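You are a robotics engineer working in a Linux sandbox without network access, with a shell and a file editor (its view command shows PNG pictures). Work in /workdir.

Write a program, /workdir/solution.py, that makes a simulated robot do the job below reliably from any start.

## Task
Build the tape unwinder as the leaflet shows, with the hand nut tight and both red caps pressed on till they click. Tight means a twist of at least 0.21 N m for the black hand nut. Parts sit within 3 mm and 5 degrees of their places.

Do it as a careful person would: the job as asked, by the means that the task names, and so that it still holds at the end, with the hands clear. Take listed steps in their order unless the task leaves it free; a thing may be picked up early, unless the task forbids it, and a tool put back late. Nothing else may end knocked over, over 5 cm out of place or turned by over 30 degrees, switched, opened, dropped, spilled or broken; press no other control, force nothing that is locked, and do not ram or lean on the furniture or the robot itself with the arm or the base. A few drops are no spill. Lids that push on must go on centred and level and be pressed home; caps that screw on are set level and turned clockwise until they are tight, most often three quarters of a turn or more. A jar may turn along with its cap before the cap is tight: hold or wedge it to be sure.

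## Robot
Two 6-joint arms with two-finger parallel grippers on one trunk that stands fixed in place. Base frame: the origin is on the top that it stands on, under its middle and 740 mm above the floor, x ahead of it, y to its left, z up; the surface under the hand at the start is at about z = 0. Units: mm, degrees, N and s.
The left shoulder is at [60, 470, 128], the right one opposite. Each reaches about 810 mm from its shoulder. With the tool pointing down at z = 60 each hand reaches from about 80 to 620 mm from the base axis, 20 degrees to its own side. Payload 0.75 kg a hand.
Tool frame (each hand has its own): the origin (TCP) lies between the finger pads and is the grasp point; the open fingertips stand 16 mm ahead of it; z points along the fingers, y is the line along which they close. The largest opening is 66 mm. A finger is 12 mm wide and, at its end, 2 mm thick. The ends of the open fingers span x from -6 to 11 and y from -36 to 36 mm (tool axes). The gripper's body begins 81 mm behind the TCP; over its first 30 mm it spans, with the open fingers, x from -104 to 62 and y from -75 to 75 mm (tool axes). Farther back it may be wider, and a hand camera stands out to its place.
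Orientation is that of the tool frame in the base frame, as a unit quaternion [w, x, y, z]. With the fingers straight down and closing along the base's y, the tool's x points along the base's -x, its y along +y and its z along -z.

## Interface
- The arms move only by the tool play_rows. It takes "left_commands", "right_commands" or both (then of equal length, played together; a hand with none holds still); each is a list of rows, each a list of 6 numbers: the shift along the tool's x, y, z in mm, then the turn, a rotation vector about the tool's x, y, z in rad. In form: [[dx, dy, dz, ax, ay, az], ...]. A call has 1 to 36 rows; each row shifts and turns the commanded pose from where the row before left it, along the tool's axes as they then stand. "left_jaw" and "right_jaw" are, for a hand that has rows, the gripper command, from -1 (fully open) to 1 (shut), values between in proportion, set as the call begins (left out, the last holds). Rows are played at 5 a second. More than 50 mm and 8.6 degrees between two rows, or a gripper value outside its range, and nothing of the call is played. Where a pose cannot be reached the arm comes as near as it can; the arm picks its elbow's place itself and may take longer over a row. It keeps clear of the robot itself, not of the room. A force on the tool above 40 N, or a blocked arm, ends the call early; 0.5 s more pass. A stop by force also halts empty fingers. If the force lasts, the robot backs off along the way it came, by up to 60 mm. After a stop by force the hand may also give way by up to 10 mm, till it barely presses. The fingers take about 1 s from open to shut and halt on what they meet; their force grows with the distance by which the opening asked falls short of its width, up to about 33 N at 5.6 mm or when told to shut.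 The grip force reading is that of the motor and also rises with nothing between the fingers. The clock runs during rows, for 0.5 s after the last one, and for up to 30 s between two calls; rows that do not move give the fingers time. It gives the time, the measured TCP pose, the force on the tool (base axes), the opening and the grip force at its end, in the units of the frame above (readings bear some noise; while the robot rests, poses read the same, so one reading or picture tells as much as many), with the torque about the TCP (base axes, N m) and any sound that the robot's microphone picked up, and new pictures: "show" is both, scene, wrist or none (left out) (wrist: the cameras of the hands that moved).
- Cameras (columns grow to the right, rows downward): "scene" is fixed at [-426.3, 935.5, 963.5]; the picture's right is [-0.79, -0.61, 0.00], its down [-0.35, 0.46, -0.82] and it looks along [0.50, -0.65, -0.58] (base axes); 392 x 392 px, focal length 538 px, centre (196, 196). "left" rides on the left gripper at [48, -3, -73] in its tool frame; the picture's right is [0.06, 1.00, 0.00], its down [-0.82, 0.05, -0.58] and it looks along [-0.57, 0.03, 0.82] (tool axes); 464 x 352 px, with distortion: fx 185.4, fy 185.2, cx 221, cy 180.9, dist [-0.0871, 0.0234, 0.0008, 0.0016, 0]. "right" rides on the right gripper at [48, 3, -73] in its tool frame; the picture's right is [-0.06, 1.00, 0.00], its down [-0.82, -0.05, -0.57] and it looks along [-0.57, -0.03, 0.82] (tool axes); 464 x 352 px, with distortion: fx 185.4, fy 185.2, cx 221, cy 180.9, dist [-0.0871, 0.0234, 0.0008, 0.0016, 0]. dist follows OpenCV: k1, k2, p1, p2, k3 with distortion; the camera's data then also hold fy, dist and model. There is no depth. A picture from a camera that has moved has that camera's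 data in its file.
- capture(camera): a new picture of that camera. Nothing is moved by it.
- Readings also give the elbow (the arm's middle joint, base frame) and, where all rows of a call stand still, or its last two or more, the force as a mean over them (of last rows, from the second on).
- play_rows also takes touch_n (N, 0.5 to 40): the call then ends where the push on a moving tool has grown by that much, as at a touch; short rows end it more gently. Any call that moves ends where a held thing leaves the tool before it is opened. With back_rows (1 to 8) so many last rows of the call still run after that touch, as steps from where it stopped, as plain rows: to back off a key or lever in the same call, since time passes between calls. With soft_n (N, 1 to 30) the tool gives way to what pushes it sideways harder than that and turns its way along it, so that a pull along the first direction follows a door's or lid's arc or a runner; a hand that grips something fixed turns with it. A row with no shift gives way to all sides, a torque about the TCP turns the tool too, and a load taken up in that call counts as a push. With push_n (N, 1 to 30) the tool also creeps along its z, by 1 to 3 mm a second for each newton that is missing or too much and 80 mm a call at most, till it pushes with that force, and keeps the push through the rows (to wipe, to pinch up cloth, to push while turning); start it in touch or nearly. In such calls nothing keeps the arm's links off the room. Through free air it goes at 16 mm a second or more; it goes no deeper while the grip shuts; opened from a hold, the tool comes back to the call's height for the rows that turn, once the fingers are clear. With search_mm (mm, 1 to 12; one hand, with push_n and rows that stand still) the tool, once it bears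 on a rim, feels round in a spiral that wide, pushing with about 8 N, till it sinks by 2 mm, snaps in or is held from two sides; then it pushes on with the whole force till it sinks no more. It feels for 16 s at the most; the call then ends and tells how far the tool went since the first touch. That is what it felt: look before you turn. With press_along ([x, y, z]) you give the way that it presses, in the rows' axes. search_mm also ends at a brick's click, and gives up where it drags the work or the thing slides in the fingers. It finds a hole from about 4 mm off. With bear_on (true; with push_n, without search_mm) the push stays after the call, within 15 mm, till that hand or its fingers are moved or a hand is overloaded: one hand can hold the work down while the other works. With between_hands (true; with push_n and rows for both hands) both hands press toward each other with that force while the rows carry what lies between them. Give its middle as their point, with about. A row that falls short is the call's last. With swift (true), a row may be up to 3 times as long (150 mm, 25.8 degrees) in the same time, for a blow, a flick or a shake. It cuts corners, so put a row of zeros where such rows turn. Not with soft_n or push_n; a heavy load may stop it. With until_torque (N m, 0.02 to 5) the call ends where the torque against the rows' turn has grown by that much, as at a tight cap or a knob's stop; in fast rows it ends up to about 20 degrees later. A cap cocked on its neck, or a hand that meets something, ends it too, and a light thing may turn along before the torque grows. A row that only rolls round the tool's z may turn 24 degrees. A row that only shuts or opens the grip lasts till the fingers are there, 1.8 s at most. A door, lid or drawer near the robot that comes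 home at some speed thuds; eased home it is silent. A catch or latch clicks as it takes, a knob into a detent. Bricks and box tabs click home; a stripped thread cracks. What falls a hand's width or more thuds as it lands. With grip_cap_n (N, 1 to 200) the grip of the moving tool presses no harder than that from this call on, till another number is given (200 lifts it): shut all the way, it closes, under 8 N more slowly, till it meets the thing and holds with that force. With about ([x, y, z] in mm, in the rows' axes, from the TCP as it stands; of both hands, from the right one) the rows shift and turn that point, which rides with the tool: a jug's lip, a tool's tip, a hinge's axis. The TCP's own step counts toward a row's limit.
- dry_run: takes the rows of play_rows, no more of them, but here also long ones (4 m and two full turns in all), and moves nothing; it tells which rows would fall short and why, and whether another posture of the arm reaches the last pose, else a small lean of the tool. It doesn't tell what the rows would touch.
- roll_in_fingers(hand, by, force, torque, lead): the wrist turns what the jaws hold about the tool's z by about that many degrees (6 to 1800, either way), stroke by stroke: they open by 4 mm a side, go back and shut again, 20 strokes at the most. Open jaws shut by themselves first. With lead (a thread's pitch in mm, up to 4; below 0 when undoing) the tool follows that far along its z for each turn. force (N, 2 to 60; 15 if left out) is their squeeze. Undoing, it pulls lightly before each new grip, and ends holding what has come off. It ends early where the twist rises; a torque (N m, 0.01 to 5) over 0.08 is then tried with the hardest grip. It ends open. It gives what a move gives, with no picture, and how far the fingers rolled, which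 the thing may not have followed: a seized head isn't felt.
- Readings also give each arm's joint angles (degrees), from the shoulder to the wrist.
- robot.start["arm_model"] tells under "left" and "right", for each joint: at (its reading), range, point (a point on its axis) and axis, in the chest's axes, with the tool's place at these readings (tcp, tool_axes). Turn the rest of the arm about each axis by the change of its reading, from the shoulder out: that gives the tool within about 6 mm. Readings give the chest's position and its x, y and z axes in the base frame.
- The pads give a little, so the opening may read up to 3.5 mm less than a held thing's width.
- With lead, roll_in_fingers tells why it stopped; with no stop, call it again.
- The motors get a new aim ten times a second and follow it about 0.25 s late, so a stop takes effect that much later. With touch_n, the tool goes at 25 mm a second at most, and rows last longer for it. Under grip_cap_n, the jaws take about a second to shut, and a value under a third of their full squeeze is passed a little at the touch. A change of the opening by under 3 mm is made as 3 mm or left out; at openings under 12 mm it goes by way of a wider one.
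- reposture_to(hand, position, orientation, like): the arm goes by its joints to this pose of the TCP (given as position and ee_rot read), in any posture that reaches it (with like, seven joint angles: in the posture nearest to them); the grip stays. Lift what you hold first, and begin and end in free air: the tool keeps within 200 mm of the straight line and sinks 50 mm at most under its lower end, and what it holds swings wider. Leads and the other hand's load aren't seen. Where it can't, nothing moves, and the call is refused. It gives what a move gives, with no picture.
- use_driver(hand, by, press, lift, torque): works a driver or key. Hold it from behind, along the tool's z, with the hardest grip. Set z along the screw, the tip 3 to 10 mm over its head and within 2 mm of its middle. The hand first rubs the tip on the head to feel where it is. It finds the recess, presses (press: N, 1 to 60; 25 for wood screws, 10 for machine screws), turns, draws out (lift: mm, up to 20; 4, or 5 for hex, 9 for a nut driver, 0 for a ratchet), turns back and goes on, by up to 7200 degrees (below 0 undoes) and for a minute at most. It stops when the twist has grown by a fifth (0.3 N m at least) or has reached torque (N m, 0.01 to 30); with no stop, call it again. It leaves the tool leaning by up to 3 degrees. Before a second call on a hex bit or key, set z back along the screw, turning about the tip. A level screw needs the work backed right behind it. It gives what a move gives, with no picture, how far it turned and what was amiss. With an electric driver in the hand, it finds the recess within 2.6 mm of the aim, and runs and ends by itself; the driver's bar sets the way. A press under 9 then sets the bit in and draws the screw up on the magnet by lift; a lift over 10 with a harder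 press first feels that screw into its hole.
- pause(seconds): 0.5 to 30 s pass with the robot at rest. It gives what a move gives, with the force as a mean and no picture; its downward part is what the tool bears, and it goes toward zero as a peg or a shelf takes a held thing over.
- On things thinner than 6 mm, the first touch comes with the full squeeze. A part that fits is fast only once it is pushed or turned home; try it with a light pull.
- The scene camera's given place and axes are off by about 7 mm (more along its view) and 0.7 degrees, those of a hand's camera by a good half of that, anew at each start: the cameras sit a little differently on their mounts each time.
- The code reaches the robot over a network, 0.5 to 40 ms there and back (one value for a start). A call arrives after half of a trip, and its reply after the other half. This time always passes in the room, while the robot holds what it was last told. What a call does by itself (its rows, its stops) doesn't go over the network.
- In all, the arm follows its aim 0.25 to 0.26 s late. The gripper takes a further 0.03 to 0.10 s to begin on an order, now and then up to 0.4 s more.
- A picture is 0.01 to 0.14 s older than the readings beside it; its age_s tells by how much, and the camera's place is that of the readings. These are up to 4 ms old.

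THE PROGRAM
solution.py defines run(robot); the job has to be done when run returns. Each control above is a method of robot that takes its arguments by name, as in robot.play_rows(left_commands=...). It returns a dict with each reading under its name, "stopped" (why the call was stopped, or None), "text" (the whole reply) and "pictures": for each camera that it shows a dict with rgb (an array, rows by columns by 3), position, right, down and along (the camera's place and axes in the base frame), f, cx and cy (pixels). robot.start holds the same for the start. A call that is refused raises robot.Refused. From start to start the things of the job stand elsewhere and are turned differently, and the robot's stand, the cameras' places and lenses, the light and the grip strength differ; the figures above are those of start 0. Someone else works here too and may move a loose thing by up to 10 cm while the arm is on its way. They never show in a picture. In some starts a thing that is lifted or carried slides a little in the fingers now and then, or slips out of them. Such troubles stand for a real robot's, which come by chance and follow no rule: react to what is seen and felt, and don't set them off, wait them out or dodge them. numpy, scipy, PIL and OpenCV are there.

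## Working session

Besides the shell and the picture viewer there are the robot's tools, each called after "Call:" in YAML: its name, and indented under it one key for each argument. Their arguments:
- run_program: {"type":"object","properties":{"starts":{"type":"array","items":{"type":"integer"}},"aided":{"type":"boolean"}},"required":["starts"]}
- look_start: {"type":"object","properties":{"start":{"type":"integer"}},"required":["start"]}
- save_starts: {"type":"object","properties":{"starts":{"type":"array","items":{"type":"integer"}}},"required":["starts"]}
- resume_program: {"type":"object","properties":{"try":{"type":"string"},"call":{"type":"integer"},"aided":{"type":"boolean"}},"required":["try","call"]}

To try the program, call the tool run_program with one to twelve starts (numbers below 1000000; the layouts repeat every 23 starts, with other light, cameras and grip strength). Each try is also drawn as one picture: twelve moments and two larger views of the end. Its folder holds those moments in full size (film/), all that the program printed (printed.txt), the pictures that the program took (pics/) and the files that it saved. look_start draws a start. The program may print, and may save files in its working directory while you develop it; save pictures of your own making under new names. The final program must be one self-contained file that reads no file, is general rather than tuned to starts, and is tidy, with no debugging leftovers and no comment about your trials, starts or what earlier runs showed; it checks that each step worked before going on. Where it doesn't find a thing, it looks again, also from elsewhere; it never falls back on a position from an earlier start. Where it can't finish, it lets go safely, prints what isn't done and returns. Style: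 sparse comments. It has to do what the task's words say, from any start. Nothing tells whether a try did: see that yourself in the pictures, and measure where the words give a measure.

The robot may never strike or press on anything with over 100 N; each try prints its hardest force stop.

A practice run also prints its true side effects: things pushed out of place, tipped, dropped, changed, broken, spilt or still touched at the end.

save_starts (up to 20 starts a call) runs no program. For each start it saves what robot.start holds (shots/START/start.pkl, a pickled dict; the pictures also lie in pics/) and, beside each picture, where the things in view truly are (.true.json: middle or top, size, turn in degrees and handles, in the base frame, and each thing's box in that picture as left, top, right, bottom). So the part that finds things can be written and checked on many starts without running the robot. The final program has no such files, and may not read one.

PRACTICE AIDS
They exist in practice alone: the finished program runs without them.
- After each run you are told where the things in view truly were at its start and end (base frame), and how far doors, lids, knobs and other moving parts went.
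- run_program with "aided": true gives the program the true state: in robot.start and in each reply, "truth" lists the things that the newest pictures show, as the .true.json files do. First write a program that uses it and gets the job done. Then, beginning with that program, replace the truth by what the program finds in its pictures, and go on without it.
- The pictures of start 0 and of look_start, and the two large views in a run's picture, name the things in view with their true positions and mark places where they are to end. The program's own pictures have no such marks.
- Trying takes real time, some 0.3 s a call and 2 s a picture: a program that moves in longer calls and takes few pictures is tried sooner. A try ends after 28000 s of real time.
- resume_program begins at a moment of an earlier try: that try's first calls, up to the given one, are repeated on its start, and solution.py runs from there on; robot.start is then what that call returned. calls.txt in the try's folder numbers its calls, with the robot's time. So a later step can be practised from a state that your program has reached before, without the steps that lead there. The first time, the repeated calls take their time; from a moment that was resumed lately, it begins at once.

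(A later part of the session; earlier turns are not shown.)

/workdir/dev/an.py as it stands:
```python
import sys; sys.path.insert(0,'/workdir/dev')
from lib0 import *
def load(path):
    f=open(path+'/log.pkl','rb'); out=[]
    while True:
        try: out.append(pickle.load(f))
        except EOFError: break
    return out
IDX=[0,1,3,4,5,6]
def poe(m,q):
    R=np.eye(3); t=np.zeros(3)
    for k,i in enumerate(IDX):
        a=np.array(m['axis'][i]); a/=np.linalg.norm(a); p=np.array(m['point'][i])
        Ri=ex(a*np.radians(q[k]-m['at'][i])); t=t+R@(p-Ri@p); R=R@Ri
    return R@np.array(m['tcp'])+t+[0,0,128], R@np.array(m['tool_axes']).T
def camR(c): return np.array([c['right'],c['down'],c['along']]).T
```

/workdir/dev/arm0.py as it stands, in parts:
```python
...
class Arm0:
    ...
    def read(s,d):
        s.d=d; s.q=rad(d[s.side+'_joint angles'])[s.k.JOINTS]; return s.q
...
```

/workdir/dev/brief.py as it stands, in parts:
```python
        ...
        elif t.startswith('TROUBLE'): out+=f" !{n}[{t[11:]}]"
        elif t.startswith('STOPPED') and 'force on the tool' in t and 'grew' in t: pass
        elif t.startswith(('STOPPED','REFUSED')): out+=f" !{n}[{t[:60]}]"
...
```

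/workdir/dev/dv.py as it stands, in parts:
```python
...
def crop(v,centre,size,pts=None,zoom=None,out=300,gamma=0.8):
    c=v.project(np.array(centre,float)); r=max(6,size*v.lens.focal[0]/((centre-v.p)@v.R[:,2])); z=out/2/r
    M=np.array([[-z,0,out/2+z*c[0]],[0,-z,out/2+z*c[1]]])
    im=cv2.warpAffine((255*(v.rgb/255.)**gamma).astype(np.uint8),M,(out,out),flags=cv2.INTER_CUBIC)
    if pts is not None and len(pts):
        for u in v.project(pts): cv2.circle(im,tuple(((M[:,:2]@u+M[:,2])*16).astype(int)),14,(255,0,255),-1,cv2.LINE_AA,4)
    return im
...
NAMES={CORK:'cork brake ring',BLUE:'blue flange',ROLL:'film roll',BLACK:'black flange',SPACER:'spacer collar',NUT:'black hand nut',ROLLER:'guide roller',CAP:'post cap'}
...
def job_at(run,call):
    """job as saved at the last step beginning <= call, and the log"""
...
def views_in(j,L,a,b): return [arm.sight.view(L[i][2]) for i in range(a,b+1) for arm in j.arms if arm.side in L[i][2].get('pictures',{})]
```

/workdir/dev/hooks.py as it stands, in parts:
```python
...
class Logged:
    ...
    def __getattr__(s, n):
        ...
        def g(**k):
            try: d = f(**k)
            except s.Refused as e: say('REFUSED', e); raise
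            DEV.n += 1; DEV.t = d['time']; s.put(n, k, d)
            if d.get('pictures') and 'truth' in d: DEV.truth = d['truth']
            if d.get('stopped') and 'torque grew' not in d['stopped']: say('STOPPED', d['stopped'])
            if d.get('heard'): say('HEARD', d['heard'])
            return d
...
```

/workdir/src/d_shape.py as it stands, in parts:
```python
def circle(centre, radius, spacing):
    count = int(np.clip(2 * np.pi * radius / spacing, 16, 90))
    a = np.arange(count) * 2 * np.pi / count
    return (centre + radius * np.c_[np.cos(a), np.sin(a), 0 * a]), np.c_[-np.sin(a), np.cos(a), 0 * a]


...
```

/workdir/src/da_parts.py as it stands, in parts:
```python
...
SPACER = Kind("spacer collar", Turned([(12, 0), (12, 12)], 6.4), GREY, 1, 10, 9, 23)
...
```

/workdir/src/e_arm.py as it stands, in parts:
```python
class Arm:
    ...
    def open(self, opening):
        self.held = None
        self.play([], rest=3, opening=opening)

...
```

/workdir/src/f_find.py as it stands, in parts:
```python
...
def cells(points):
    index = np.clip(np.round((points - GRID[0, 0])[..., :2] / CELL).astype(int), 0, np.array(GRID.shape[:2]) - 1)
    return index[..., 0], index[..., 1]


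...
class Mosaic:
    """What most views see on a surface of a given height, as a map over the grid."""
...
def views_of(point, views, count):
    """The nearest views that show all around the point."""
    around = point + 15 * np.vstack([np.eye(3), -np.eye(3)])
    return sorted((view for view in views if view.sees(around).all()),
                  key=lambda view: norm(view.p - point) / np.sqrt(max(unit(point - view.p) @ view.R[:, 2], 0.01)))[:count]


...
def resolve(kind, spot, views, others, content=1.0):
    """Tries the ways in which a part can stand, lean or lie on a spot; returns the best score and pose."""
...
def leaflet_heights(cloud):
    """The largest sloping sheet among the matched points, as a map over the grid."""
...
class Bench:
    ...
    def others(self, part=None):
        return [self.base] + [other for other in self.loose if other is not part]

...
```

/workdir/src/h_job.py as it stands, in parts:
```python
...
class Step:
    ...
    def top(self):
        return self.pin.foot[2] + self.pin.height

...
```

```bash
cd /workdir; sed -i "s/'force on the tool' in t and 'grew' in t/('as much as was asked' in t or 'it sank' in t)/" dev/brief.py; sed -i "s/if d.get('stopped') and 'torque grew' not in d\['stopped'\]/if d.get('stopped') and 'torque grew' not in d['stopped'] and 'as much as was asked' not in d['stopped']/" dev/hooks.py; python3 dev/brief.py '019_*'
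```

```text
019_start100 base0.60  |0 cork SURVEY L !50[settle the cork ring slipped out of the fingers] zNone R z0.1 |100 blue L z0.1 |142 film L z0.4 |186 black R z-0.3 |221 spacer Lp15t15 !234[travel the spacer collar slipped out of the fingers] zNone Lp15t16 slid3/2@249 z0.3 |273 nut R !285[travel the hand nut slipped out of the fingers] zNone R z-4.1 !331[tighten the hand has strayed from the hand nut] z-3.5 !348[tighten the hand has strayed from the hand nut] z-3.4 !364[tighten the hand has strayed from the hand nut] z-3.4 !382[tighten the hand has strayed from the hand nut] SURVEY z-2.9 tighten -> False z-2.5 tighten -> False zNone !569[locate the hand nut was not found] SURVEY z-3.4 !607[tighten the hand has strayed from the hand nut] z-3.4 tighten -> False z-3.1 tighten -> False z-3.8 !780[tighten the hand has strayed from the hand nut] SURVEY z-3.2 !821[tighten the hand has strayed from the hand nut] z-3.3 tighten -> False z-2.2 tighten -> False !979[fit hand nut: the hand has strayed from the hand nut] |980 END t=2776 real=4413 cpu=442 left 5
019_start101 base0.55  |0 cork SURVEY L z-0.8 |77 blue L z-1.0 |116 film L z-0.5 |154 black Rp15t15 g34f13@185 SEEK [-3.0, -1.4, -15.6] SEEK [0.2, 0.1, -0.8] slid3/8@189 z-0.3 |196 spacer L z-0.2 |237 nut Lp15t15 z8.0 z0.7 |327 roller Rp52t40 z0.9 |363 roller R !378[settle the guide roller slipped out of the fingers] zNone !383[locate the guide roller was not found] SURVEY zNone Rp90t15 SETDOWN zNone Rp40t49 z0.2 |471 cap R z1.6 <snap> z0.2 |512 cap R !525[travel the red cap slipped out of the fingers] zNone R z1.5 <snap> z-0.0 |567 END t=1559 real=2607 cpu=230 left 0
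019_start102 base0.59  |0 cork SURVEY Lp15t15 z-0.5 |73 blue L z-0.7 |108 film L z-0.4 |144 black Rp15t15 g33f13@171 SEEK [-0.3, -1.4, -33.3] z-0.8 |180 spacer L !196[settle the spacer collar slipped out of the fingers] z-0.1 |198 nut Rp15t15 z8.2 z0.5 |290 roller R z0.4 |322 roller R !336[travel the guide roller slipped out of the fingers] zNone R z0.4 |376 cap Rp30t30 !388[travel the red cap slipped out of the fingers] zNone R z1.3 <snap> z-0.1 |440 cap !440[locate the red cap was not found] SURVEY Rp135t46 g3f19@481 SETDOWN Rp40t50 z1.2 <snap> z0.2 |527 END t=1391 real=2150 cpu=147 left 0
019_start103 base0.55  |0 cork SURVEY Lp30t15 !42[pick the cork ring has been moved] Lp15t15 z-0.3 |87 blue L !100[travel the blue flange slipped out of the fingers] z-0.3 |102 film L !114[travel the film roll slipped out of the fingers] zNone L z-0.1 |151 black Rp15t15 !165[travel the black flange slipped out of the fingers] zNone Rp15t15 g28f13@192 SEEK [-0.6, -1.5, 0.1] z-0.6 |201 spacer Lp30t30 slid3/6@215 !216[travel the spacer collar slipped out of the fingers] zNone Lp15t15 z-0.0 |247 nut Rp15t15 z8.2 z0.7 |328 roller R !344[settle the guide roller slipped out of the fingers] zNone Rp90t15 g2f16@367 SETDOWN zNone Lp15t15 slid2/6@397 z1.3 |417 roller Rp40t50 !429[travel the guide roller slipped out of the fingers] zNone Rp45t45 z1.3 |468 cap R !484[settle the red cap slipped out of the fingers] zNone Rp90 SETDOWN zNone Rp40t50 z2.0 <snap> z0.8 |553 cap R z1.5 <snap> z0.3 |591 END t=1717 real=2639 cpu=245 left 0
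019_start104 base0.61  |0 cork SURVEY L z-0.7 |75 blue L z-0.8 |110 film L z-0.7 |154 black Rp30t18 slid6/2@169 !170[settle the black flange slipped out of the fingers] z-0.5 |173 spacer L z-0.3 |203 nut Lp15t15 !220[settle the hand nut slipped out of the fingers] zNone L zNone !256[locate the hand nut was not found] SURVEY z-4.1 !295[tighten the hand has strayed from the hand nut] z-2.3 tighten -> False zNone !379[locate the hand nut was not found] SURVEY z-3.3 !419[tighten the hand has strayed from the hand nut] z-5.4 !436[tighten the hand has strayed from the hand nut] z-5.4 !454[tighten the hand has strayed from the hand nut] z-4.9 !472[tighten the hand has strayed from the hand nut] zNone !486[locate the hand nut was not found] SURVEY zNone !522[locate the hand nut was not found] SURVEY zNone !546[locate the hand nut was not found] SURVEY zNone !570[locate the hand nut was not found] SURVEY zNone !603[locate the hand nut was not found] SURVEY zNone !627[locate the hand nut was not found] !627[fit hand nut: the hand nut was not found] |628 END t=2254 real=4138 cpu=1307 left 5
019_start105 base0.53  |0 cork SURVEY L g3f17@77 z-0.4 |83 blue L !96[travel the blue flange slipped out of the fingers] zNone L z-0.3 |137 film L z0.3 |187 black Rt13 z-0.3 |232 spacer L z0.2 |264 nut R !280[settle the hand nut slipped out of the fingers] z8.4 z1.2 |343 roller R !360[settle the guide roller slipped out of the fingers] z1.1 |362 roller R z-0.0 |401 cap R z1.3 <snap> z0.1 |446 cap !446[locate the red cap was not found] SURVEY Rp15t18 slid2/5@480 <thud, thud, thud, thud> !481[travel the red cap slipped out of the fingers] zNone !486[locate the red cap was not found] SURVEY zNone !510[locate the red cap was not found] SURVEY zNone !534[locate the red cap was not found] SURVEY zNone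 !558[locate the red cap was not found] SURVEY zNone !582[locate the red cap was not found] SURVEY zNone !606[locate the red cap was not found] SURVEY zNone !630[locate the red cap was not found] SURVEY zNone !654[locate the red cap was not found] SURVEY zNone !678[locate the red cap was not found] SURVEY zNone !702[locate the red cap was not found] SURVEY zNone !726[locate the red cap was not found] SURVEY zNone !750[locate the red cap was not found] SURVEY zNone !774[locate the red cap was not found] SURVEY zNone !798[locate the red cap was not found] !798[fit red cap: the red cap was not found] |799 END t=2270 real=3213 cpu=347 left 1
019_start106 base0.53  |0 cork SURVEY Lt12 z-0.2 |77 blue L z-0.7 |111 film L !125[travel the film roll slipped out of the fingers] zNone L !140[STOPPED stopped in row 6 (left hand): the held thing left th] !140[travel the film roll slipped out of the fingers] zNone !145[locate the film roll was not found] SURVEY zNone L z0.1 |210 black Rp30t30 !223[STOPPED stopped in row 7 (right hand): the held thing left t] !223[shift the black flange slipped out of the fingers] Rp30t30 g34f14@253 SEEK [-0.3, -1.6, -34.1] z-0.7 |262 spacer L !278[settle the spacer collar slipped out of the fingers] z-0.0 |280 nut Lp30t30 !297[settle the hand nut slipped out of the fingers] zNone Lp15t15 slid4/7@316 slid2/5@319 slid8/5@321 LOW0.26@326 zNone !333[locate the hand nut was not found] SURVEY zNone Lp90 SETDOWN zNone Lp40t50 slid6/20@395 slid5/18@400 slid4/2@407 g3f17@410 z8.3 SURVEY z0.8 |494 roller L !508[settle the guide roller slipped out of the fingers] zNone Rp52t37 slid3/2@530 z1.1 |555 roller L z0.6 |598 cap R !614[settle the red cap slipped out of the fingers] z2.2 <snap> z0.4 |626 cap R z1.5 <snap> z0.2 |672 END t=2016 real=3300 cpu=530 left 0
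019_start107 base0.56  |0 cork SURVEY Lp15t15 g72f17@60 SEEK [-0.4, 0.4, -73.7] z-0.5 |68 blue L g3f22@98 SEEK [0.1, 1.3, -0.4] slid3/2@100 z-0.9 |106 film L z-0.5 |141 black Rp30t22 slid3/1@153 g35f14@162 SEEK [-1.1, -2.9, -34.6] z-1.1 |171 spacer L z-0.1 |202 nut Lp15t15 z8.2 z0.6 |289 roller R !306[settle the guide roller slipped out of the fingers] z-0.1 |308 roller Rp40t48 z-0.2 |336 cap Rp15t15 !352[settle the red cap slipped out of the fingers] zNone Rp15t15 z1.3 <snap> z0.1 |400 cap R !412[travel the red cap slipped out of the fingers] zNone Rp90 SETDOWN zNone Lp40t50 !445[pick the red cap has been moved] zNone Lp40t49 !458[pick the red cap has been moved] zNone Rp52t36 g8f14@490 SEEK [-2.2, -2.5, -8.4] z1.2 <snap> SURVEY z-0.1 |532 END t=1498 real=2387 cpu=207 left 0
019_start108 base0.56  |0 cork SURVEY Lp15t15 z-0.0 |75 blue Lp15t15 z0.7 |114 film L z-0.3 |161 black Rt13 z-1.0 |193 spacer Lp15t15 slid3/2@206 !207[travel the spacer collar slipped out of the fingers] zNone Lp15t15 z-0.1 |241 nut R z8.0 z0.1 |323 roller R !338[settle the guide roller slipped out of the fingers] zNone Rp90 SETDOWN zNone R z0.2 |409 roller Rp40t50 z0.3 |441 cap R !453[travel the red cap slipped out of the fingers] zNone Rp135t43 SETDOWN zNone R z1.4 <snap> z-0.1 |518 cap Rp52t38 z0.9 <snap> z-0.3 |562 END t=1558 real=2481 cpu=249 left 0
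019_start109 base0.59  |0 cork SURVEY Lp15t15 z-0.2 |76 blue L z-0.2 |116 film L !131[travel the film roll slipped out of the fingers] zNone L z-0.1 |176 black R z-0.3 |208 spacer L z0.2 |240 nut R g1f16@261 z8.3 z0.8 |319 roller R !335[travel the guide roller slipped out of the fingers] zNone R z1.2 |368 roller Rp30t30 z1.1 |403 cap R z2.2 <snap> z0.8 |443 cap !443[locate the red cap was not found] SURVEY R z1.8 <snap> z0.5 |504 END t=1328 real=1992 cpu=122 left 0
019_start110 base0.55  |0 cork SURVEY L g72f16@63 SEEK [-0.4, 1.6, -72.8] z-0.9 |71 blue L z-1.1 |106 film L z-0.4 |143 black Rp15t15 !160[settle the black flange slipped out of the fingers] z-0.6 |163 spacer L !170[pick the spacer collar has been moved] L z-0.2 |203 nut Rp15t15 z7.9 z0.5 |292 roller Rp52t38 !306[travel the guide roller slipped out of the fingers] zNone L z1.1 |343 roller R z0.9 |377 cap R !393[settle the red cap slipped out of the fingers] zNone Rp90t15 g2f16@410 !412[pick the red cap was not gripped] zNone Rp90t15 g2f16@425 slid6/3@429 SETDOWN zNone Rp40t49 z2.0 <snap> z0.7 |481 cap R z1.9 <snap> z0.8 |525 END t=1425 real=2235 cpu=183 left 0
019_start111 base0.58  |0 cork SURVEY L z-0.4 |76 blue L z-0.6 |111 film L slid6/0@128 z-0.3 |150 black Rp30t18 g34f14@173 SEEK [0.1, -1.9, -34.0] z-0.8 |182 spacer L !196[travel the spacer collar slipped out of the fingers] zNone !211[locate the spacer collar was not found] SURVEY zNone zNone Lp30t45 !257[pick the spacer collar has been moved] zNone Lp30t45 !265[pick the spacer collar has been moved] zNone !279[locate the spacer collar was not found] SURVEY zNone !309[locate the spacer collar was not found] SURVEY zNone zNone !357[locate the spacer collar was not found] SURVEY zNone Rp52 !399[pick the spacer collar has been moved] zNone !418[locate the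 spacer collar was not found] SURVEY zNone !455[locate the spacer collar was not found] SURVEY zNone !486[locate the spacer collar was not found] SURVEY zNone !510[locate the spacer collar was not found] SURVEY zNone !540[locate the spacer collar was not found] SURVEY zNone !568[fit spacer collar: there is no way to take the spacer collar] |570 END t=2341 real=3591 cpu=720 left 6
```

```bash
cd /workdir; sed -n '/===== hand nut/,$p' runs/019_start100/log.txt | head -70 | cut -c1-220; ls runs/019_start100 | sed -n '1,200p' | awk '/^v(2[7-9]|3[0-3])/' | tr '\n' ' '
```

```text
 273  ===== hand nut t=762 real=1098 cpu=88
 276    search *0.73 [ 159.31 -141.73    9.14] tilt 0.0 [([156.0, -142.0, 9.0], 0)]
 276   pick right cost 0.0 hold pitch 0 tool tilt 0 hold [ 2.   0.  22.5] goal [291.52 -10.03 101.5 ]
 278    settle 1 miss [-0.04  0.09  0.12] 0.4
 282    lower gap -0.7: 12(-0.2,-0.5)f4 4(-0.2,-0.3)f4 -1(-0.1,0.1)f4
 284    hold [ 2.51 -0.02 20.71] [ 0.01  0.01 -1.  ] moved [ 0.21  0.02 -0.14] 0.1 score 0.47>0.49 [([154.0, -148.0, 29.0], 2)]
 284   width 28.0
 285      INJECTED DROP at [157.6, -152.1, 102.5] width 0.0
 285      TROUBLE in travel the hand nut slipped out of the fingers
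 287    base True [-0.12 -0.1 ] -0.02 score 0.66 n 791
 287   inspect None [([98.0, -184.0, 9.0], 180)]
 290    search 0.08 *0.50 0.36 0.29 0.29 0.35 0.37 [ 101.54 -183.68    2.66] tilt 3.0 [([98.0, -184.0, 9.0], 180)]
 293    search 0.59 0.59 *0.59 0.24 0.35 0.31 [ 101.31 -183.94    3.27] tilt 2.2 [([98.0, -184.0, 9.0], 180)]
 293   pick right cost 0.7 hold pitch 0 tool tilt 2 hold [ 2.  0. 25.] goal [291.42 -10.12 101.5 ]
 295    settle 1 miss [ 0.45 -0.22 -0.58] 0.1
 299    lower gap -1.0: 13(0.5,0.7)f4 5(0.5,0.1)f4 -1(0.3,0.2)f4
 301    hold [ 2.19 -0.07 23.41] [-0.01  0.   -1.  ] moved [ 0.34 -0.03  0.03] 0.2 score 0.37>0.42 [([97.0, -189.0, 31.0], 179)]
 301   width 28.3
 303     hold [ 2.12 -0.11 23.48] [-0.01  0.01 -1.  ] moved [-0.07 -0.04  0.07] 0.3 score 0.37>0.36 [([290.0, -10.0, 154.0], 179)]
 303     base True [-0.06  0.4 ] 0.14 score 0.59 n 199
 306     settle 3 miss [-0.1  -0.1  -0.27] 0.1
 307     hold [ 2.23 -0.1  23.52] [-0.01  0.01 -1.  ] moved [0.11 0.01 0.03] 0.2 score 0.41>0.42 [([289.0, -10.0, 127.0], 179)]
 307     base True [-0.01  0.19] 0.01 score 0.63 n 150
 310    lower gap -2.0: 4(-0.5,-1.0)f4 3(-0.0,-0.3)f6 -2(-0.0,-0.0)f6
 311     STOPPED stopped in row 9 (right hand): the force on the tool changed by as much as was asked; the commanded pose now lies on the row's line, as far along as the tool got
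 315    base True [ 0.17 -0.35] -0.13 score 0.62 n 806
 315   inspect (array([ 0.42, -0.4 , -4.11]), 'tilt 1.7 score 0.32') [([289.0, -12.0, 103.0], 180)]
 319    settle 3 miss [ 0.05  0.1  -0.24] 0.3
 322    lower gap -0.8: 13(-0.7,0.9)f4 6(-0.7,0.6)f4 -1(-0.7,0.7)f4
 323    roll -150 q -150 M -0.015715203676883456 w 44.0 at [ -1.25  -0.47 106.28] 
 326    roll 300 q 149 M 0.022100265381905054 w 28.3 at [ -0.04  -1.15 107.85] 
 328    roll -299 q -149 M 0.00340849521238031 w 42.3 at [ -0.55  -0.55 107.83] 
 331    TROUBLE in tighten the hand has strayed from the hand nut
 333    base True [ 0.01 -0.25] -0.05 score 0.62 n 812
 333   inspect (array([ 0.33, -0.2 , -3.46]), 'tilt 2.1 score 0.37') [([289.0, -10.0, 103.0], 180)]
 337    settle 3 miss [-0.09 -0.52 -0.15] 0.4
 340    lower gap -0.2: 13(-0.3,-0.5)f4 4(-0.8,0.4)f3 -0(-0.6,1.2)f4
 341    roll -150 q -150 M -0.010691048696706406 w 44.0 at [ -1.01   0.71 107.86] 
 344    roll 300 q 149 M -0.0012168588717173712 w 28.6 at [  0.22  -1.7  108.94] 
 346    roll -299 q -149 M -0.02260953009266201 w 41.7 at [  0.    -0.39 108.66] 
 348    TROUBLE in tighten the hand has strayed from the hand nut
 350    base True [ 0.02 -0.04] -0.04 score 0.61 n 820
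 350   inspect (array([ 0.32, -0.62, -3.4 ]), 'tilt 2.4 score 0.35') [([290.0, -11.0, 103.0], 180)]
 353    settle 2 miss [ 0.02 -0.02 -1.6 ] 0.1
 356    lower gap -1.8: 12(0.2,0.6)f4 4(0.0,-0.1)f4 -2(-0.4,-0.2)f3
 357    roll -150 q -150 M -0.003347763925254404 w 43.7 at [ -0.54   0.24 107.87] 
 360    roll 300 q 150 M 0.0031758102806307316 w 28.6 at [  0.07  -1.36 108.74] 
 362    roll -300 q -149 M -0.036898804395411086 w 41.7 at [ -1.55  -0.36 108.42] 
 364    TROUBLE in tighten the hand has strayed from the hand nut
 366    base True [-0.03 -0.12] 0.02 score 0.62 n 817
 366   inspect (array([ 0.12, -0.41, -3.39]), 'tilt 2.2 score 0.36') [([289.0, -11.0, 103.0], 180)]
 371    settle 4 miss [ 0.21  0.15 -0.18] 0.1
 374    lower gap -1.3: 14(0.1,0.3)f4 6(0.1,0.9)f4 -1(-0.2,0.2)f3
 375    roll -150 q -150 M -0.0363290901366919 w 43.7 at [ -0.62   0.97 107.91] 
 378    roll 300 q 149 M -0.003643563801406854 w 28.3 at [ -0.09  -0.95 107.66] 
 380    roll -299 q -149 M -0.0066189062484381415 w 42.3 at [ -0.39  -1.04 107.46] 
 382    TROUBLE in tighten the hand has strayed from the hand nut
 404    search 
 404    search nut0.31 nut0.34 nut0.41 nut*0.37 nut0.30 nut0.17 nut0.21 nut0.16 nut0.20 nut0.21 nut0.14 nut0.21 nut0.18 nut0.15 nut0.15 nut0.16 nut0.17 nut0.17 nut0.20 nut0.19 nut0.17 nut0.18 roller*0.71 roller*0.67 cap*
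 404   survey: base [291.19 -49.86   0.  ] -90.6 boards 2; guide roller [ 414 -136   17] 0; red cap [ 274 -481   15] 0; guide roller [429  70  18] 0; red cap [ 225 -536   14] 0; hand nut [227 597  10] 21
 406    base True [-0.08 -0.2 ] -0.05 score 0.62 n 828
 406   inspect (array([ 0.4 , -1.35, -2.94]), 'tilt 2.1 score 0.35') [([289.0, -11.0, 103.0], 180)]
 409    settle 2 miss [-0.01  0.51  2.48] 0.4
 412    lower gap -0.6: 13(-0.3,0.0)f4 6(-0.3,-0.1)f4 -1(-0.3,0.2)f4
 413    roll -150 q -150 M -0.0204714539365563 w 44.0 at [ -0.93  -0.06 107.87] 
 416    roll 300 q 150 M -0.02719725954266394 w 28.6 at [ -0.04  -0.14 109.58] 
 418    roll -300 q -150 M -0.01857447527894094 w 41.7 at [ -0.64  -0.45 109.57] 
 421    roll 300 q 149 M 0.00704881012678501 w 28.6 at [ -0.14  -1.03 113.24] 
 423    roll -299 q -149 M -0.031598303677698766 w 41.7 at [ -0.16   0.38 113.47] 
 426    roll 300 q 150 M 0.007366679495958776 w 28.6 at [ -0.15  -0.23 113.45] 
v273_insp0.jpg v273_insp1.jpg v276_see.jpg v284_held.jpg v287_insp0.jpg v287_insp1.jpg v290_see.jpg v293_see.jpg v301_held.jpg v303_held.jpg v307_held.jpg v315_insp0.jpg v315_insp1.jpg v333_insp0.jpg v333_insp1.jpg 
```

```bash
cd /workdir; sed -n '/===== hand nut/,$p' runs/019_start104/log.txt | head -60 | cut -c1-220; ls runs/019_start104 | awk '/^v(2[0-9])/' | tr '\n' ' '; cat dev/dv.py; cat dev/vm.py
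```

```text
 203  ===== hand nut t=551 real=927 cpu=92
 207    search *0.66 [379.   -43.59  10.14] tilt 0.0 [([380.0, -46.0, 9.0], 0)]
 207   pick left cost 1.6 hold pitch 15 tool tilt 15 hold [ 4.98  0.   22.11] goal [276.82 134.19 101.5 ]
 211    settle 2 miss [-1.04 -0.06 -1.74] 0.1
 215    lower gap -1.4: 12(-0.4,-1.2)f3 4(-0.7,-1.2)f3 -1(-1.4,-0.3)f3
 217    hold [ 3.24  0.04 19.51] [-0.24 -0.   -0.97] moved [-0.23  0.01  0.31] 0.5 score 0.59>0.60 [([376.0, -42.0, 19.0], 2)]
 217   width 28.2
 219     hold [ 3.06  0.06 19.76] [-0.24 -0.   -0.97] moved [-0.18  0.02  0.25] 0.2 score 0.61>0.61 [([280.0, 132.0, 150.0], 0)]
 219     base True [0.02 0.16] 0.13 score 0.60 n 254
 220      INJECTED DROP at [280.4, 135.5, 143.5] width 0.0
 220      TROUBLE in settle the hand nut slipped out of the fingers
 222    base True [ 0.23 -0.43] -0.21 score 0.65 n 795
 222   inspect None [([416.0, 221.0, 9.0], 180)]
 225    search 0.00 *0.64 [415.5  223.35   9.47] tilt 178.1 [([416.0, 221.0, 9.0], 180)]
 228    search *0.54 0.54 0.54 0.36 0.19 0.09 [415.08 222.87   3.31] tilt 0.0 [([416.0, 221.0, 9.0], 180)]
 228   pick left cost 0.5 hold pitch 0 tool tilt 0 hold [ 2.   0.  22.5] goal [277.11 133.91 101.49]
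 232    settle 3 miss [-0.04 -0.28  1.74] 0.3
 236    lower gap 0.6: 14(-0.2,-1.0)f4 6(-1.1,-0.3)f4 1(-0.9,-0.7)f8
 238    hold [ 2.37  0.   21.69] [ 0.02  0.   -1.  ] moved [ 0.19  0.02 -1.23] 0.7 score 0.33>0.41 [([412.0, 224.0, 24.0], 178)]
 238   width 28.2
 240     hold [ 2.41  0.03 21.54] [ 0.02  0.   -1.  ] moved [ 0.05  0.03 -0.15] 0.0 score 0.37>0.37 [([281.0, 131.0, 149.0], 180)]
 240     base True [-0.61  0.33] -0.01 score 0.62 n 265
 247     settle 7 miss [-0.11  0.46  0.52] 0.2
 248     hold [ 2.51  0.05 21.35] [ 0.02 -0.   -1.  ] moved [ 0.1   0.02 -0.19] 0.1 score 0.37>0.37 [([279.0, 133.0, 128.0], 179)]
 248     base True [-0.08 -0.04] 0.04 score 0.67 n 219
 250    lower gap -0.2: 5(-0.1,-0.2)f4 -0(-0.4,-0.5)f3
 256    base True [ 0.47 -0.28] -0.08 score 0.62 n 794
 256   inspect None [([278.0, 132.0, 103.0], 180)]
 256    TROUBLE in locate the hand nut was not found
 277    search 
 277    search nut0.25 nut0.40 nut0.29 nut0.42 nut0.30 nut0.27 nut0.34 nut0.17 nut0.14 nut0.16 nut0.15 nut0.16 nut0.13 nut0.15 nut0.19 nut0.21 nut0.21 nut0.25 nut0.29 nut0.25 nut0.28 nut0.23 nut0.17 roller*0.65 roller*0.
 277   survey: base [273.53  94.64   0.  ] -94.5 boards 2; guide roller [ 238 -157   25] 0; red cap [ 252 -311   17] 0; guide roller [286 -76  15] 90; red cap [ 185 -309   10] 0
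 280    base True [ 0.32 -0.51] -0.06 score 0.62 n 801
 280   inspect (array([-0.9 , -0.95, -4.11]), 'tilt 1.7 score 0.25') [([278.0, 132.0, 103.0], 180)]
 283    settle 2 miss [ 0.56 -0.1   1.97] 0.5
 286    lower gap -0.2: 14(-0.4,0.7)f4 6(-0.1,-0.9)f4 -0(-0.0,-0.5)f4
 287    roll -150 q 149 M 0.0004982848456361072 w 44.2 at [ -1.33  -0.69 108.23] 
 290    roll 300 q -150 M -0.03250832009114622 w 28.5 at [ -0.83   0.11 108.45] 
 292    roll -300 q 150 M 0.044770975038549155 w 42.6 at [ -0.54  -0.39 108.23] 
 295    TROUBLE in tighten the hand has strayed from the hand nut
 297    base True [ 0.18 -0.28] 0.07 score 0.64 n 797
 297   inspect (array([-1.68, -0.4 , -2.29]), 'tilt 1.4 score 0.24') [([278.0, 132.0, 103.0], 180)]
 303    settle 5 miss [-0.58  0.15  0.07] 0.1
 306    lower gap -0.6: 12(-0.8,-0.4)f4 4(-0.1,-1.3)f4 -1(-0.7,-0.5)f4
 307    roll -150 q 150 M -0.0044126724418993065 w 44.2 at [ -1.26   0.39 109.56] 
 310    roll 300 q -150 M 0.00585710487863869 w 28.5 at [ -0.87   0.1  111.17] 
 312    roll -300 q 150 M -0.047131136556827845 w 42.6 at [ -1.07   0.   111.38] 
 315    roll 300 q -150 M -0.03688178004749218 w 28.8 at [ -0.17   0.11 113.08] 
 317    roll -300 q 149 M -0.04085372378994954 w 41.9 at [ -0.37   0.11 113.39] 
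 320    roll 300 q -150 M 0.020505083161258875 w 28.5 at [ -0.77  -0.48 114.29] 
 322    roll -300 q 150 M -0.022595588875076136 w 41.6 at [ -0.17  -0.58 114.69] 
 324    roll 300 q -150 M -0.0070673969597147696 w 28.5 at [ -0.27  -0.08 114.81] 
 326    roll -300 q 150 M 0.008139472092081379 w 41.6 at [  0.42  -1.68 114.66] 
 329    roll 300 q -150 M -0.036610775233642055 w 28.5 at [  0.23  -0.28 114.19] 
 331    roll -300 q 149 M 0.015359335153460744 w 41.6 at [  0.22  -0.18 114.28] 
 333    roll 300 q -150 M -0.016369869448670003 w 28.5 at [ -0.08   0.22 114.69] 
 335    roll -300 q 150 M 0.0025399269963498174 w 41.6 at [  0.22   0.02 114.48] 
 337    roll 300 q -150 M -0.02676279804610746 w 28.8 at [ -0.37  -0.28 114.49] 
 339    roll -300 q 150 M 0.024176511000687014 w 41.6 at [  0.22   0.32 114.49] 
 341    roll 300 q -150 M 0.009750288490191335 w 28.5 at [ -0.37   0.12 114.49] 
v203_insp0.jpg v203_insp1.jpg v207_see.jpg v217_held.jpg v219_held.jpg v222_insp0.jpg v222_insp1.jpg v225_see.jpg v228_see.jpg v238_held.jpg v240_held.jpg v248_held.jpg v256_insp0.jpg v256_insp1.jpg v280_insp0.jpg v280_insp1.jpg v297_insp0.jpg v297_insp1.jpg import sys,pickle,time,glob,os; sys.path.insert(0,'/workdir/dev')
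from an import load
import numpy as np
np.set_printoptions(precision=2,suppress=True,linewidth=200)
for f in sorted(glob.glob('/workdir/src/*.py')): exec(compile(open(f).read(),f,'exec'))
RUNS=[f'/workdir/runs/008_start{i}' for i in (30,35,45,32,26,37,39,29,33,44,47,41)]
RR=RUNS+[f'/workdir/runs/016_start{r}' for r in (49,53,58,68)]+[f'/workdir/runs/018_start{r}' for r in (73,75,78,79,81,83,84,85,87,89,90)]
def mine(L=None):
    L=L or RR; h=(len(L)+1)//2
    return L[:h] if sys.argv[1]=='0' else L[h:]
def survey(run,n=None):
    n=None if '008_' in run else 32
    L=load(run); s=L[0][2]; S=[Sight(s,h) for h in ('left','right')]; truth={}
    for n_,k,d in (L[:35] if n else L):
        for t in d.get('truth',[]): truth[(t['name'],tuple(np.round(np.array(t['centre'])/10)))]=t
    rep=[d for n_,k,d in L[1:] if d.get('pictures') and all(d[h+'_grip_width']>65 for h in d['pictures'])][:n]
    cf=run+'/cal2.pkl'
    if os.path.exists(cf):
        C=Calibration.__new__(Calibration); C.sights=S
        C.x,C.matches,sm,fg=pickle.load(open(cf,'rb'))
        C.fingers=[]; C.x=np.r_[C.x,0,0,0][:27]
        for si,m,(rgb,w) in zip(S,sm,fg):
            si.stated_mount=m; C.fingers.append(View(rgb,si.lens)); C.fingers[-1].width=w
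        C.views=[]; C.advance(0*C.x)
        C.views=[si.view(r) for si in S for r in rep if si.side in r['pictures']]
    else:
        C=Calibration(S,rep); pickle.dump((C.x,C.matches,[si.stated_mount for si in S],[(f.rgb.astype(np.float32),f.width) for f in C.fingers]),open(cf,'wb'))
    return S,C.views,C,list(truth.values())
def tget(truth,name): return [t for t in truth if t['name']==name]
def crop(v,centre,size,pts=None,zoom=None,out=300,gamma=0.8):
    c=v.project(np.array(centre,float)); r=max(6,size*v.lens.focal[0]/((centre-v.p)@v.R[:,2])); z=out/2/r
    M=np.array([[-z,0,out/2+z*c[0]],[0,-z,out/2+z*c[1]]])
    im=cv2.warpAffine((255*(v.rgb/255.)**gamma).astype(np.uint8),M,(out,out),flags=cv2.INTER_CUBIC)
    if pts is not None and len(pts):
        for u in v.project(pts): cv2.circle(im,tuple(((M[:,:2]@u+M[:,2])*16).astype(int)),14,(255,0,255),-1,cv2.LINE_AA,4)
    return im
def sheet(ims,cols,out='/tmp/m.png'):
    while len(ims)%cols: ims=ims+[np.zeros_like(ims[0])]
    cv2.imwrite(out,np.vstack([np.hstack(ims[i:i+cols]) for i in range(0,len(ims),cols)])[...,::-1])
NAMES={CORK:'cork brake ring',BLUE:'blue flange',ROLL:'film roll',BLACK:'black flange',SPACER:'spacer collar',NUT:'black hand nut',ROLLER:'guide roller',CAP:'post cap'}
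ALL=[CORK,BLUE,ROLL,BLACK,SPACER,NUT,ROLLER,ROLLER,CAP,CAP]
def bench_of(run):
    class R0: start=pickle.load(open(run+'/log.pkl','rb'))[2]
    arms=[Arm(R0,s) for s in ('left','right')]
    B=Bench.__new__(Bench); B.top,B.clutter,B.cloud,b,bo,lo=pickle.load(open(run+'/bench.pkl','rb'))
    B.base=Thing([BASE_PLATE,SPINDLE,*POSTS],*b); B.boards=[Thing([KIT_BOARD],*x) for x in bo]; B.loose=[next(k for k in ALL if k.name==n).at(p,R) for n,p,R in lo]
    B.columns=[Thing([TRUNK],np.zeros(3),np.eye(3))]+[Thing([TURRET],a.kin.shoulder*[1,1,0],np.eye(3)) for a in arms]
    return arms,B
def job_at(run,call):
    """job as saved at the last step beginning <= call, and the log"""
    run='/workdir/runs/'+run; L=load(run); f=[x for x in sorted(glob.glob(run+'/state*.pkl')) if int(x[-7:-4])<=call][-1]; st=pickle.load(open(f,'rb'))
    class R0: start=L[0][2]
    j=Job(R0)
    for a,(o,m,sm,pk) in zip(j.arms,st['arms']):
        a.sight.offsets,a.sight.mount,a.sight.stated_mount=o,m,sm; a.parked,a.kin.stand,a.kin.shoulder=pk; a.note(L[call][2]); a.aim=a.q
    b=j.bench=Bench.__new__(Bench); b.top,b.clutter,b.cloud=st['top'],st['clutter'],st['cloud']; b.doubts=[]
    b.base=Thing([BASE_PLATE,SPINDLE,*POSTS],*st['base']); b.boards=[Thing([KIT_BOARD],*x) for x in st['boards']]
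    b.columns=[Thing([TRUNK],np.zeros(3),np.eye(3))]+[Thing([TURRET],a.kin.shoulder*[1,1,0],np.eye(3)) for a in j.arms]
    b.loose=[next(k for k in ALL if k.name==n).at(p,R) for n,p,R in st['loose']]
    for s in STEPS[:len(STEPS)-st['left']]: b.base.shapes.append(Turned(s.kind.shape.profile,s.kind.shape.bore,np.r_[s.pin.foot[:2],s.seat],s.kind.shape.blind))
    j.steps=j.steps[len(STEPS)-st['left']:]
    return j,L
def views_in(j,L,a,b): return [arm.sight.view(L[i][2]) for i in range(a,b+1) for arm in j.arms if arm.side in L[i][2].get('pictures',{})]
import sys,cv2,numpy as np
# vm.py cols scale x0 y0 x1 y1 files
cols=int(sys.argv[1]); sc=float(sys.argv[2]); x0,y0,x1,y1=map(int,sys.argv[3:7]); ims=[]
for f in sys.argv[7:]:
    im=cv2.resize(cv2.imread(f)[y0:y1,x0:x1],None,fx=sc,fy=sc,interpolation=cv2.INTER_AREA)
    cv2.putText(im,f.split('/')[-1][:-4],(3,14),0,0.5,(0,255,255),1); ims.append(im)
while len(ims)%cols: ims.append(0*ims[0])
cv2.imwrite('/tmp/m.png',np.vstack([np.hstack(ims[i:i+cols]) for i in range(0,len(ims),cols)]))
```

```bash
cd /workdir; sed -n '/===== spacer/,$p' runs/019_start111/log.txt | grep -v 'base True' | head -48 | cut -c1-330; ls runs/019_start111 | awk '/^v(19|2[0-9])/' | tr '\n' ' '
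```

```text
 182  ===== spacer collar t=493 real=765 cpu=63
 185    search *0.68 [422.74 356.32  13.35] tilt 0.0 [([420.0, 358.0, 14.0], 0)]
 185   pick left cost 0.0 hold pitch 0 tool tilt 0 hold [ 2.  0. 20.] goal [288.11  97.11  82.  ]
 189    settle 3 miss [0.64 0.07 0.63] 0.2
 193    lower gap -0.4: 13(0.2,0.5)f4 4(0.5,0.4)f4 -0(-0.3,0.6)f4
 195    hold [ 1.01  0.29 19.13] [ 0.    0.02 -1.  ] moved [-0.02  0.34  0.37] 0.7 score 0.41>0.47 [([415.0, 361.0, 33.0], 2)]
 195   width 22.4
 196      INJECTED DROP at [333.8, 147.1, 147.0] width 0.0
 196      TROUBLE in travel the spacer collar slipped out of the fingers
 198   inspect None [([493.0, 226.0, 12.0], 90)]
 201    search 0.23 0.00 0.13 *0.55 0.32 0.26 [354.2   27.01  28.87] tilt 77.9 [([493.0, 226.0, 12.0], 90)]
 204    search 0.28 0.16 *0.31 0.19 [349.21 -32.41  21.62] tilt 45.5 [([493.0, 226.0, 12.0], 90)]
 208    search 0.32 *0.36 0.18 0.33 [262.22 -50.04  22.82] tilt 75.9 [([493.0, 226.0, 12.0], 90)]
 211    search 0.26 0.28 *0.41 0.42 0.31 0.17 0.19 [254.45  20.04  22.66] tilt 31.1 [([493.0, 226.0, 12.0], 90)]
 211    TROUBLE in locate the spacer collar was not found
 233    search 
 233    search collar0.27 collar0.25 collar0.27 collar0.25 collar0.32 collar*0.32 collar0.32 nut*0.69 roller*0.70 roller*0.65 cap*0.64 cap*0.50
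 233   survey: base [293.34  57.05   0.  ] -82.5 boards 2; guide roller [ 371 -186   25] 0; hand nut [119 -39   8] 0; guide roller [ 294 -166   24] 0; red cap [ 268 -380   17] 0; red cap [ 330 -366   17] 0; spacer collar [109 349   8] 29
 236   inspect None [([493.0, 226.0, 12.0], 90)]
 239    search 0.24 0.25 *0.36 0.29 [ 99.92 362.77   7.39] tilt 82.1 [([493.0, 226.0, 12.0], 90)]
 241   inspect None [([493.0, 226.0, 12.0], 90)]
 244    search 0.31 0.27 0.24 0.21 *0.45 [211.19 322.43  16.58] tilt 49.6 [([493.0, 226.0, 12.0], 90)]
 247    search 0.29 0.37 0.38 0.36 *0.40 0.36 0.37 [194.26 381.2   14.46] tilt 75.8 [([493.0, 226.0, 12.0], 90)]
 250    search 0.50 0.48 *0.52 0.45 0.39 0.51 [196.53 358.65  12.4 ] tilt 88.0 [([493.0, 226.0, 12.0], 90)]
 253    search 0.43 0.39 0.39 0.43 *0.45 0.35 0.35 [195.03 352.04  16.22] tilt 74.5 [([493.0, 226.0, 12.0], 90)]
 253   pick left cost 4.5 hold pitch 30 tool tilt 45 hold [-2.5   0.   18.79] goal [288.29  96.85  82.  ]
 256    settle 1 miss [ 0.09  0.74 -1.14] 0.7
 257    TROUBLE in pick the spacer collar has been moved
 259   inspect None [([493.0, 226.0, 12.0], 90)]
 262    search *0.40 0.37 0.38 0.32 0.36 0.28 0.30 [195.06 356.48  14.16] tilt 75.3 [([493.0, 226.0, 12.0], 90)]
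 262   pick left cost 5.1 hold pitch 30 tool tilt 45 hold [-2.5   0.   21.29] goal [288.44  96.87  82.  ]
 264    settle 1 miss [-0.13  0.3  -0.84] 0.3
 265    TROUBLE in pick the spacer collar has been moved
 267   inspect None [([493.0, 226.0, 12.0], 90)]
 270    search 0.44 0.38 0.39 *0.39 0.17 0.32 0.38 0.28 [211.96 234.82  15.03] tilt 71.9 [([493.0, 226.0, 12.0], 90)]
 273    search 0.26 *0.36 0.31 0.32 [239.94 151.45  33.62] tilt 28.4 [([493.0, 226.0, 12.0], 90)]
 276    search 0.29 0.28 0.45 *0.56 0.18 [238.48  37.04  30.41] tilt 76.2 [([493.0, 226.0, 12.0], 90)]
 279    search 0.32 0.29 *0.37 0.17 0.34 0.24 [326.18  24.9   32.05] tilt 36.8 [([493.0, 226.0, 12.0], 90)]
 279    TROUBLE in locate the spacer collar was not found
 300    search 
 300    search collar0.22 collar*0.41 collar0.22 collar0.33 collar0.32 collar0.38 collar0.22 nut*0.69 roller*0.67 roller*0.66 cap*0.71 cap*0.79
 300   survey: base [293.37  56.84   0.  ] -82.4 boards 2; red cap [ 331 -366   17] 0; red cap [ 268 -380   17] 0; hand nut [119 -39   8] 0; guide roller [ 371 -186   25] 0; guide roller [ 295 -166   23] 0; spacer collar [ 47 338   9] 23
 303   inspect None [([493.0, 226.0, 12.0], 90)]
 306    search 0.21 0.36 0.19 0.15 0.21 *0.40 0.15 0.24 [-52.08 233.82  14.59] tilt 61.3 [([493.0, 226.0, 12.0], 90)]
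 309    search 0.26 0.16 0.21 [([493.0, 226.0, 12.0], 90)]
 309    TROUBLE in locate the spacer collar was not found
 330    search 
 330    search collar0.31 collar0.21 collar0.26 collar*0.37 collar0.15 collar0.18 collar0.27 nut*0.63 roller*0.69 roller*0.64 cap*0.71 cap*0.68
v195_held.jpg v198_insp0.jpg v198_insp1.jpg v201_see.jpg v204_see.jpg v208_see.jpg v211_see.jpg v236_insp0.jpg v236_insp1.jpg v239_see.jpg v241_insp0.jpg v241_insp1.jpg v244_see.jpg v247_see.jpg v250_see.jpg v253_see.jpg v259_insp0.jpg v259_insp1.jpg v262_see.jpg v267_insp0.jpg v267_insp1.jpg v270_see.jpg v273_see.jpg v276_see.jpg v279_see.jpg 
```

```bash
cd /workdir; for r in 102 105 109; do echo == $r; grep -n 'survey:' runs/019_start$r/log.txt | head -2 | cut -c1-520; grep -B1 'survey:' runs/019_start$r/log.txt | head -1 | sed 's/.*cap\(.*\)/&/' | grep -o 'cap[*0-9.]*' | tr '\n' ' '; echo; sed -n '/===== red cap/,$p' runs/019_start$r/log.txt | grep -E 'search|=====|TROUBLE|INJ' | cut -c1-200 | head -8; done
```

```text
== 102
4:  34   survey: base [210.76  59.31   0.  ] -76.5 boards 2; film roll [380 474  23] 0; blue flange [179 285  21] 0; black flange [ 357 -408   21] 0; cork ring [207 569   5] 0; hand nut [372 -47  10] 0; guide roller [ 380 -212   25] 0; spacer collar [344 321  13] 0; red cap [ 512 -157   10] 0; guide roller [ 182 -141   24] 0; red cap [ 209 -328   17] 0
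206: 462   survey: base [210.76  59.82   0.  ] -76.8 boards 2; red cap [ 538 -143    7] 97
cap*0.68 cap*0.73 
 376  ===== red cap t=972 real=1502 cpu=89
 379    search *0.75 [ 512.32 -156.25    9.48] tilt 0.0 [([504.0, -157.0, 8.0], 0), ([202.0, -329.0, 16.0], 0)]
 388      INJECTED DROP at [255.4, -16.8, 95.7] width 0.0
 388      TROUBLE in travel the red cap slipped out of the fingers
 393    search 0.21 [([527.0, -144.0, 9.0], 90), ([202.0, -329.0, 16.0], 0)]
 396    search *0.82 [ 209.65 -327.96   16.35] tilt 0.0 [([527.0, -144.0, 9.0], 90), ([202.0, -329.0, 16.0], 0)]
 440  ===== red cap t=1142 real=1754 cpu=105
 440    TROUBLE in locate the red cap was not found
== 105
4:  34   survey: base [265.25 -35.24  -0.  ] -88.9 boards 2; blue flange [244 160  22] 0; film roll [335 402  23] 6; black flange [ 455 -452   21] 12; cork ring [ 83 269   5] 0; hand nut [366 -63   9] 0; spacer collar [440  46   6] 0; guide roller [ 305 -188   16] 0; guide roller [459 -82  17] 0; red cap [ 251 -438   14] 0
198: 468   survey: base [265.21 -35.85  -0.  ] -88.5 boards 2; red cap [ 180 -524    9] 0
cap0.57 cap*0.58 
 401  ===== red cap t=1059 real=1725 cpu=134
 404    search *0.64 [ 251.8  -437.9    13.82] tilt 0.0 [([177.0, -524.0, 8.0], 0), ([250.0, -439.0, 16.0], 0)]
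 446  ===== red cap t=1184 real=1908 cpu=146
 446    TROUBLE in locate the red cap was not found
 468    search 
 468    search *0.64 [ 179.61 -523.96    8.9 ] tilt 0.0 [([177.0, -524.0, 8.0], 0), ([299.0, -111.0, 57.0], 0)]
 471    search *0.63 [ 179.77 -523.06    5.66] tilt 4.3 [([177.0, -524.0, 8.0], 0), ([299.0, -111.0, 57.0], 0)]
 481      INJECTED DROP at [193.9, -516.9, 231.0] width 0.0
== 109
4:  34   survey: base [269.82 -51.45  -0.  ] -92.6 boards 2; blue flange [325 178  20] 0; film roll [384 366  22] 0; black flange [ 427 -426   22] 0; cork ring [152 334   6] 0; hand nut [456 -90  10] 0; red cap [ 258 -431   18] 0; guide roller [ 286 -292   25] 0; guide roller [451  32  18] 0; spacer collar [184 111   4] 0
210: 465   survey: base [269.68 -50.67   0.  ] -92.4 boards 2; red cap [ 213 -586    7] 0
cap0.70 cap*0.71 
 403  ===== red cap t=1049 real=1582 cpu=92
 406    search *0.80 [ 257.93 -431.74   18.61] tilt 0.0 [([210.0, -587.0, 8.0], 0), ([256.0, -433.0, 16.0], 0)]
 443  ===== red cap t=1154 real=1736 cpu=100
 443    TROUBLE in locate the red cap was not found
 465    search 
 465    search *0.66 [ 212.93 -585.78    7.48] tilt 0.0 [([210.0, -587.0, 8.0], 0), ([297.0, -130.0, 57.0], 0)]
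 468    search *0.80 [ 212.21 -585.27   11.59] tilt 0.0 [([210.0, -587.0, 8.0], 0), ([297.0, -130.0, 57.0], 0)]
```

```bash
cd /workdir; cat > /tmp/a.py <<'E'
exec(open('dev/dv.py').read())
j,L=job_at('019_start111',233); b=j.bench
V=views_in(j,L,212,233); print(len(V))
P=np.array([493.,226,12])
for t in L[233][2].get('truth',[])+L[198][2].get('truth',[]):
    if t['name'] not in NAMES.values(): print(t['name'],t['centre'],t.get('size'))
print('clutter',b.clutter[cells(P)],'leaf',leaflet_heights(b.cloud)[cells(P)],'top',b.top[cells(P)])
near=views_of(P,V,6); print(len(near))
ims=[crop(v,P,70) for v in near[:4]]
M=Mosaic(V,10.); im=M.colour.astype(np.uint8).copy(); im[b.clutter>0]=im[b.clutter>0]//2+np.uint8([100,0,0]); cv2.circle(im,tuple(int(x) for x in cells(P)[::-1]),9,(255,255,0),1)
im=cv2.resize(im[::-1,::-1],(1200,651))
cv2.imwrite('/tmp/m.png',np.vstack([np.hstack(ims+[ims[0]*0]*(4-len(ims))),im])[...,::-1])
s,p=resolve(SPACER,P*[1,1,0],near,b.others(),0.62); print(s,p.middle,p.axis)
E
python3 /tmp/a.py 0
```

```text
20
unwinder base [294.0, 58.0, 55.0] [220.0, 120.0, 110.0]
leaflet [603.0, 39.0, 133.0] [420.0, 193.0, 265.0]
flange kit board [315.0, 364.0, 4.0] [280.0, 260.0, 8.0]
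roller kit board [316.0, -291.0, 4.0] [280.0, 260.0, 8.0]
anti-static t-shirt [602.0, 472.0, 44.0] None
unwinder base [294.0, 58.0, 55.0] [220.0, 120.0, 110.0]
flange kit board [315.0, 364.0, 4.0] [280.0, 260.0, 8.0]
roller kit board [316.0, -291.0, 4.0] [280.0, 260.0, 8.0]
leaflet [603.0, 39.0, 133.0] [420.0, 193.0, 265.0]
clutter 0.0 leaf 0.0 top True
6
0.46000944123599946 [491.96 224.05  12.54] [-0.03  1.    0.07]
```

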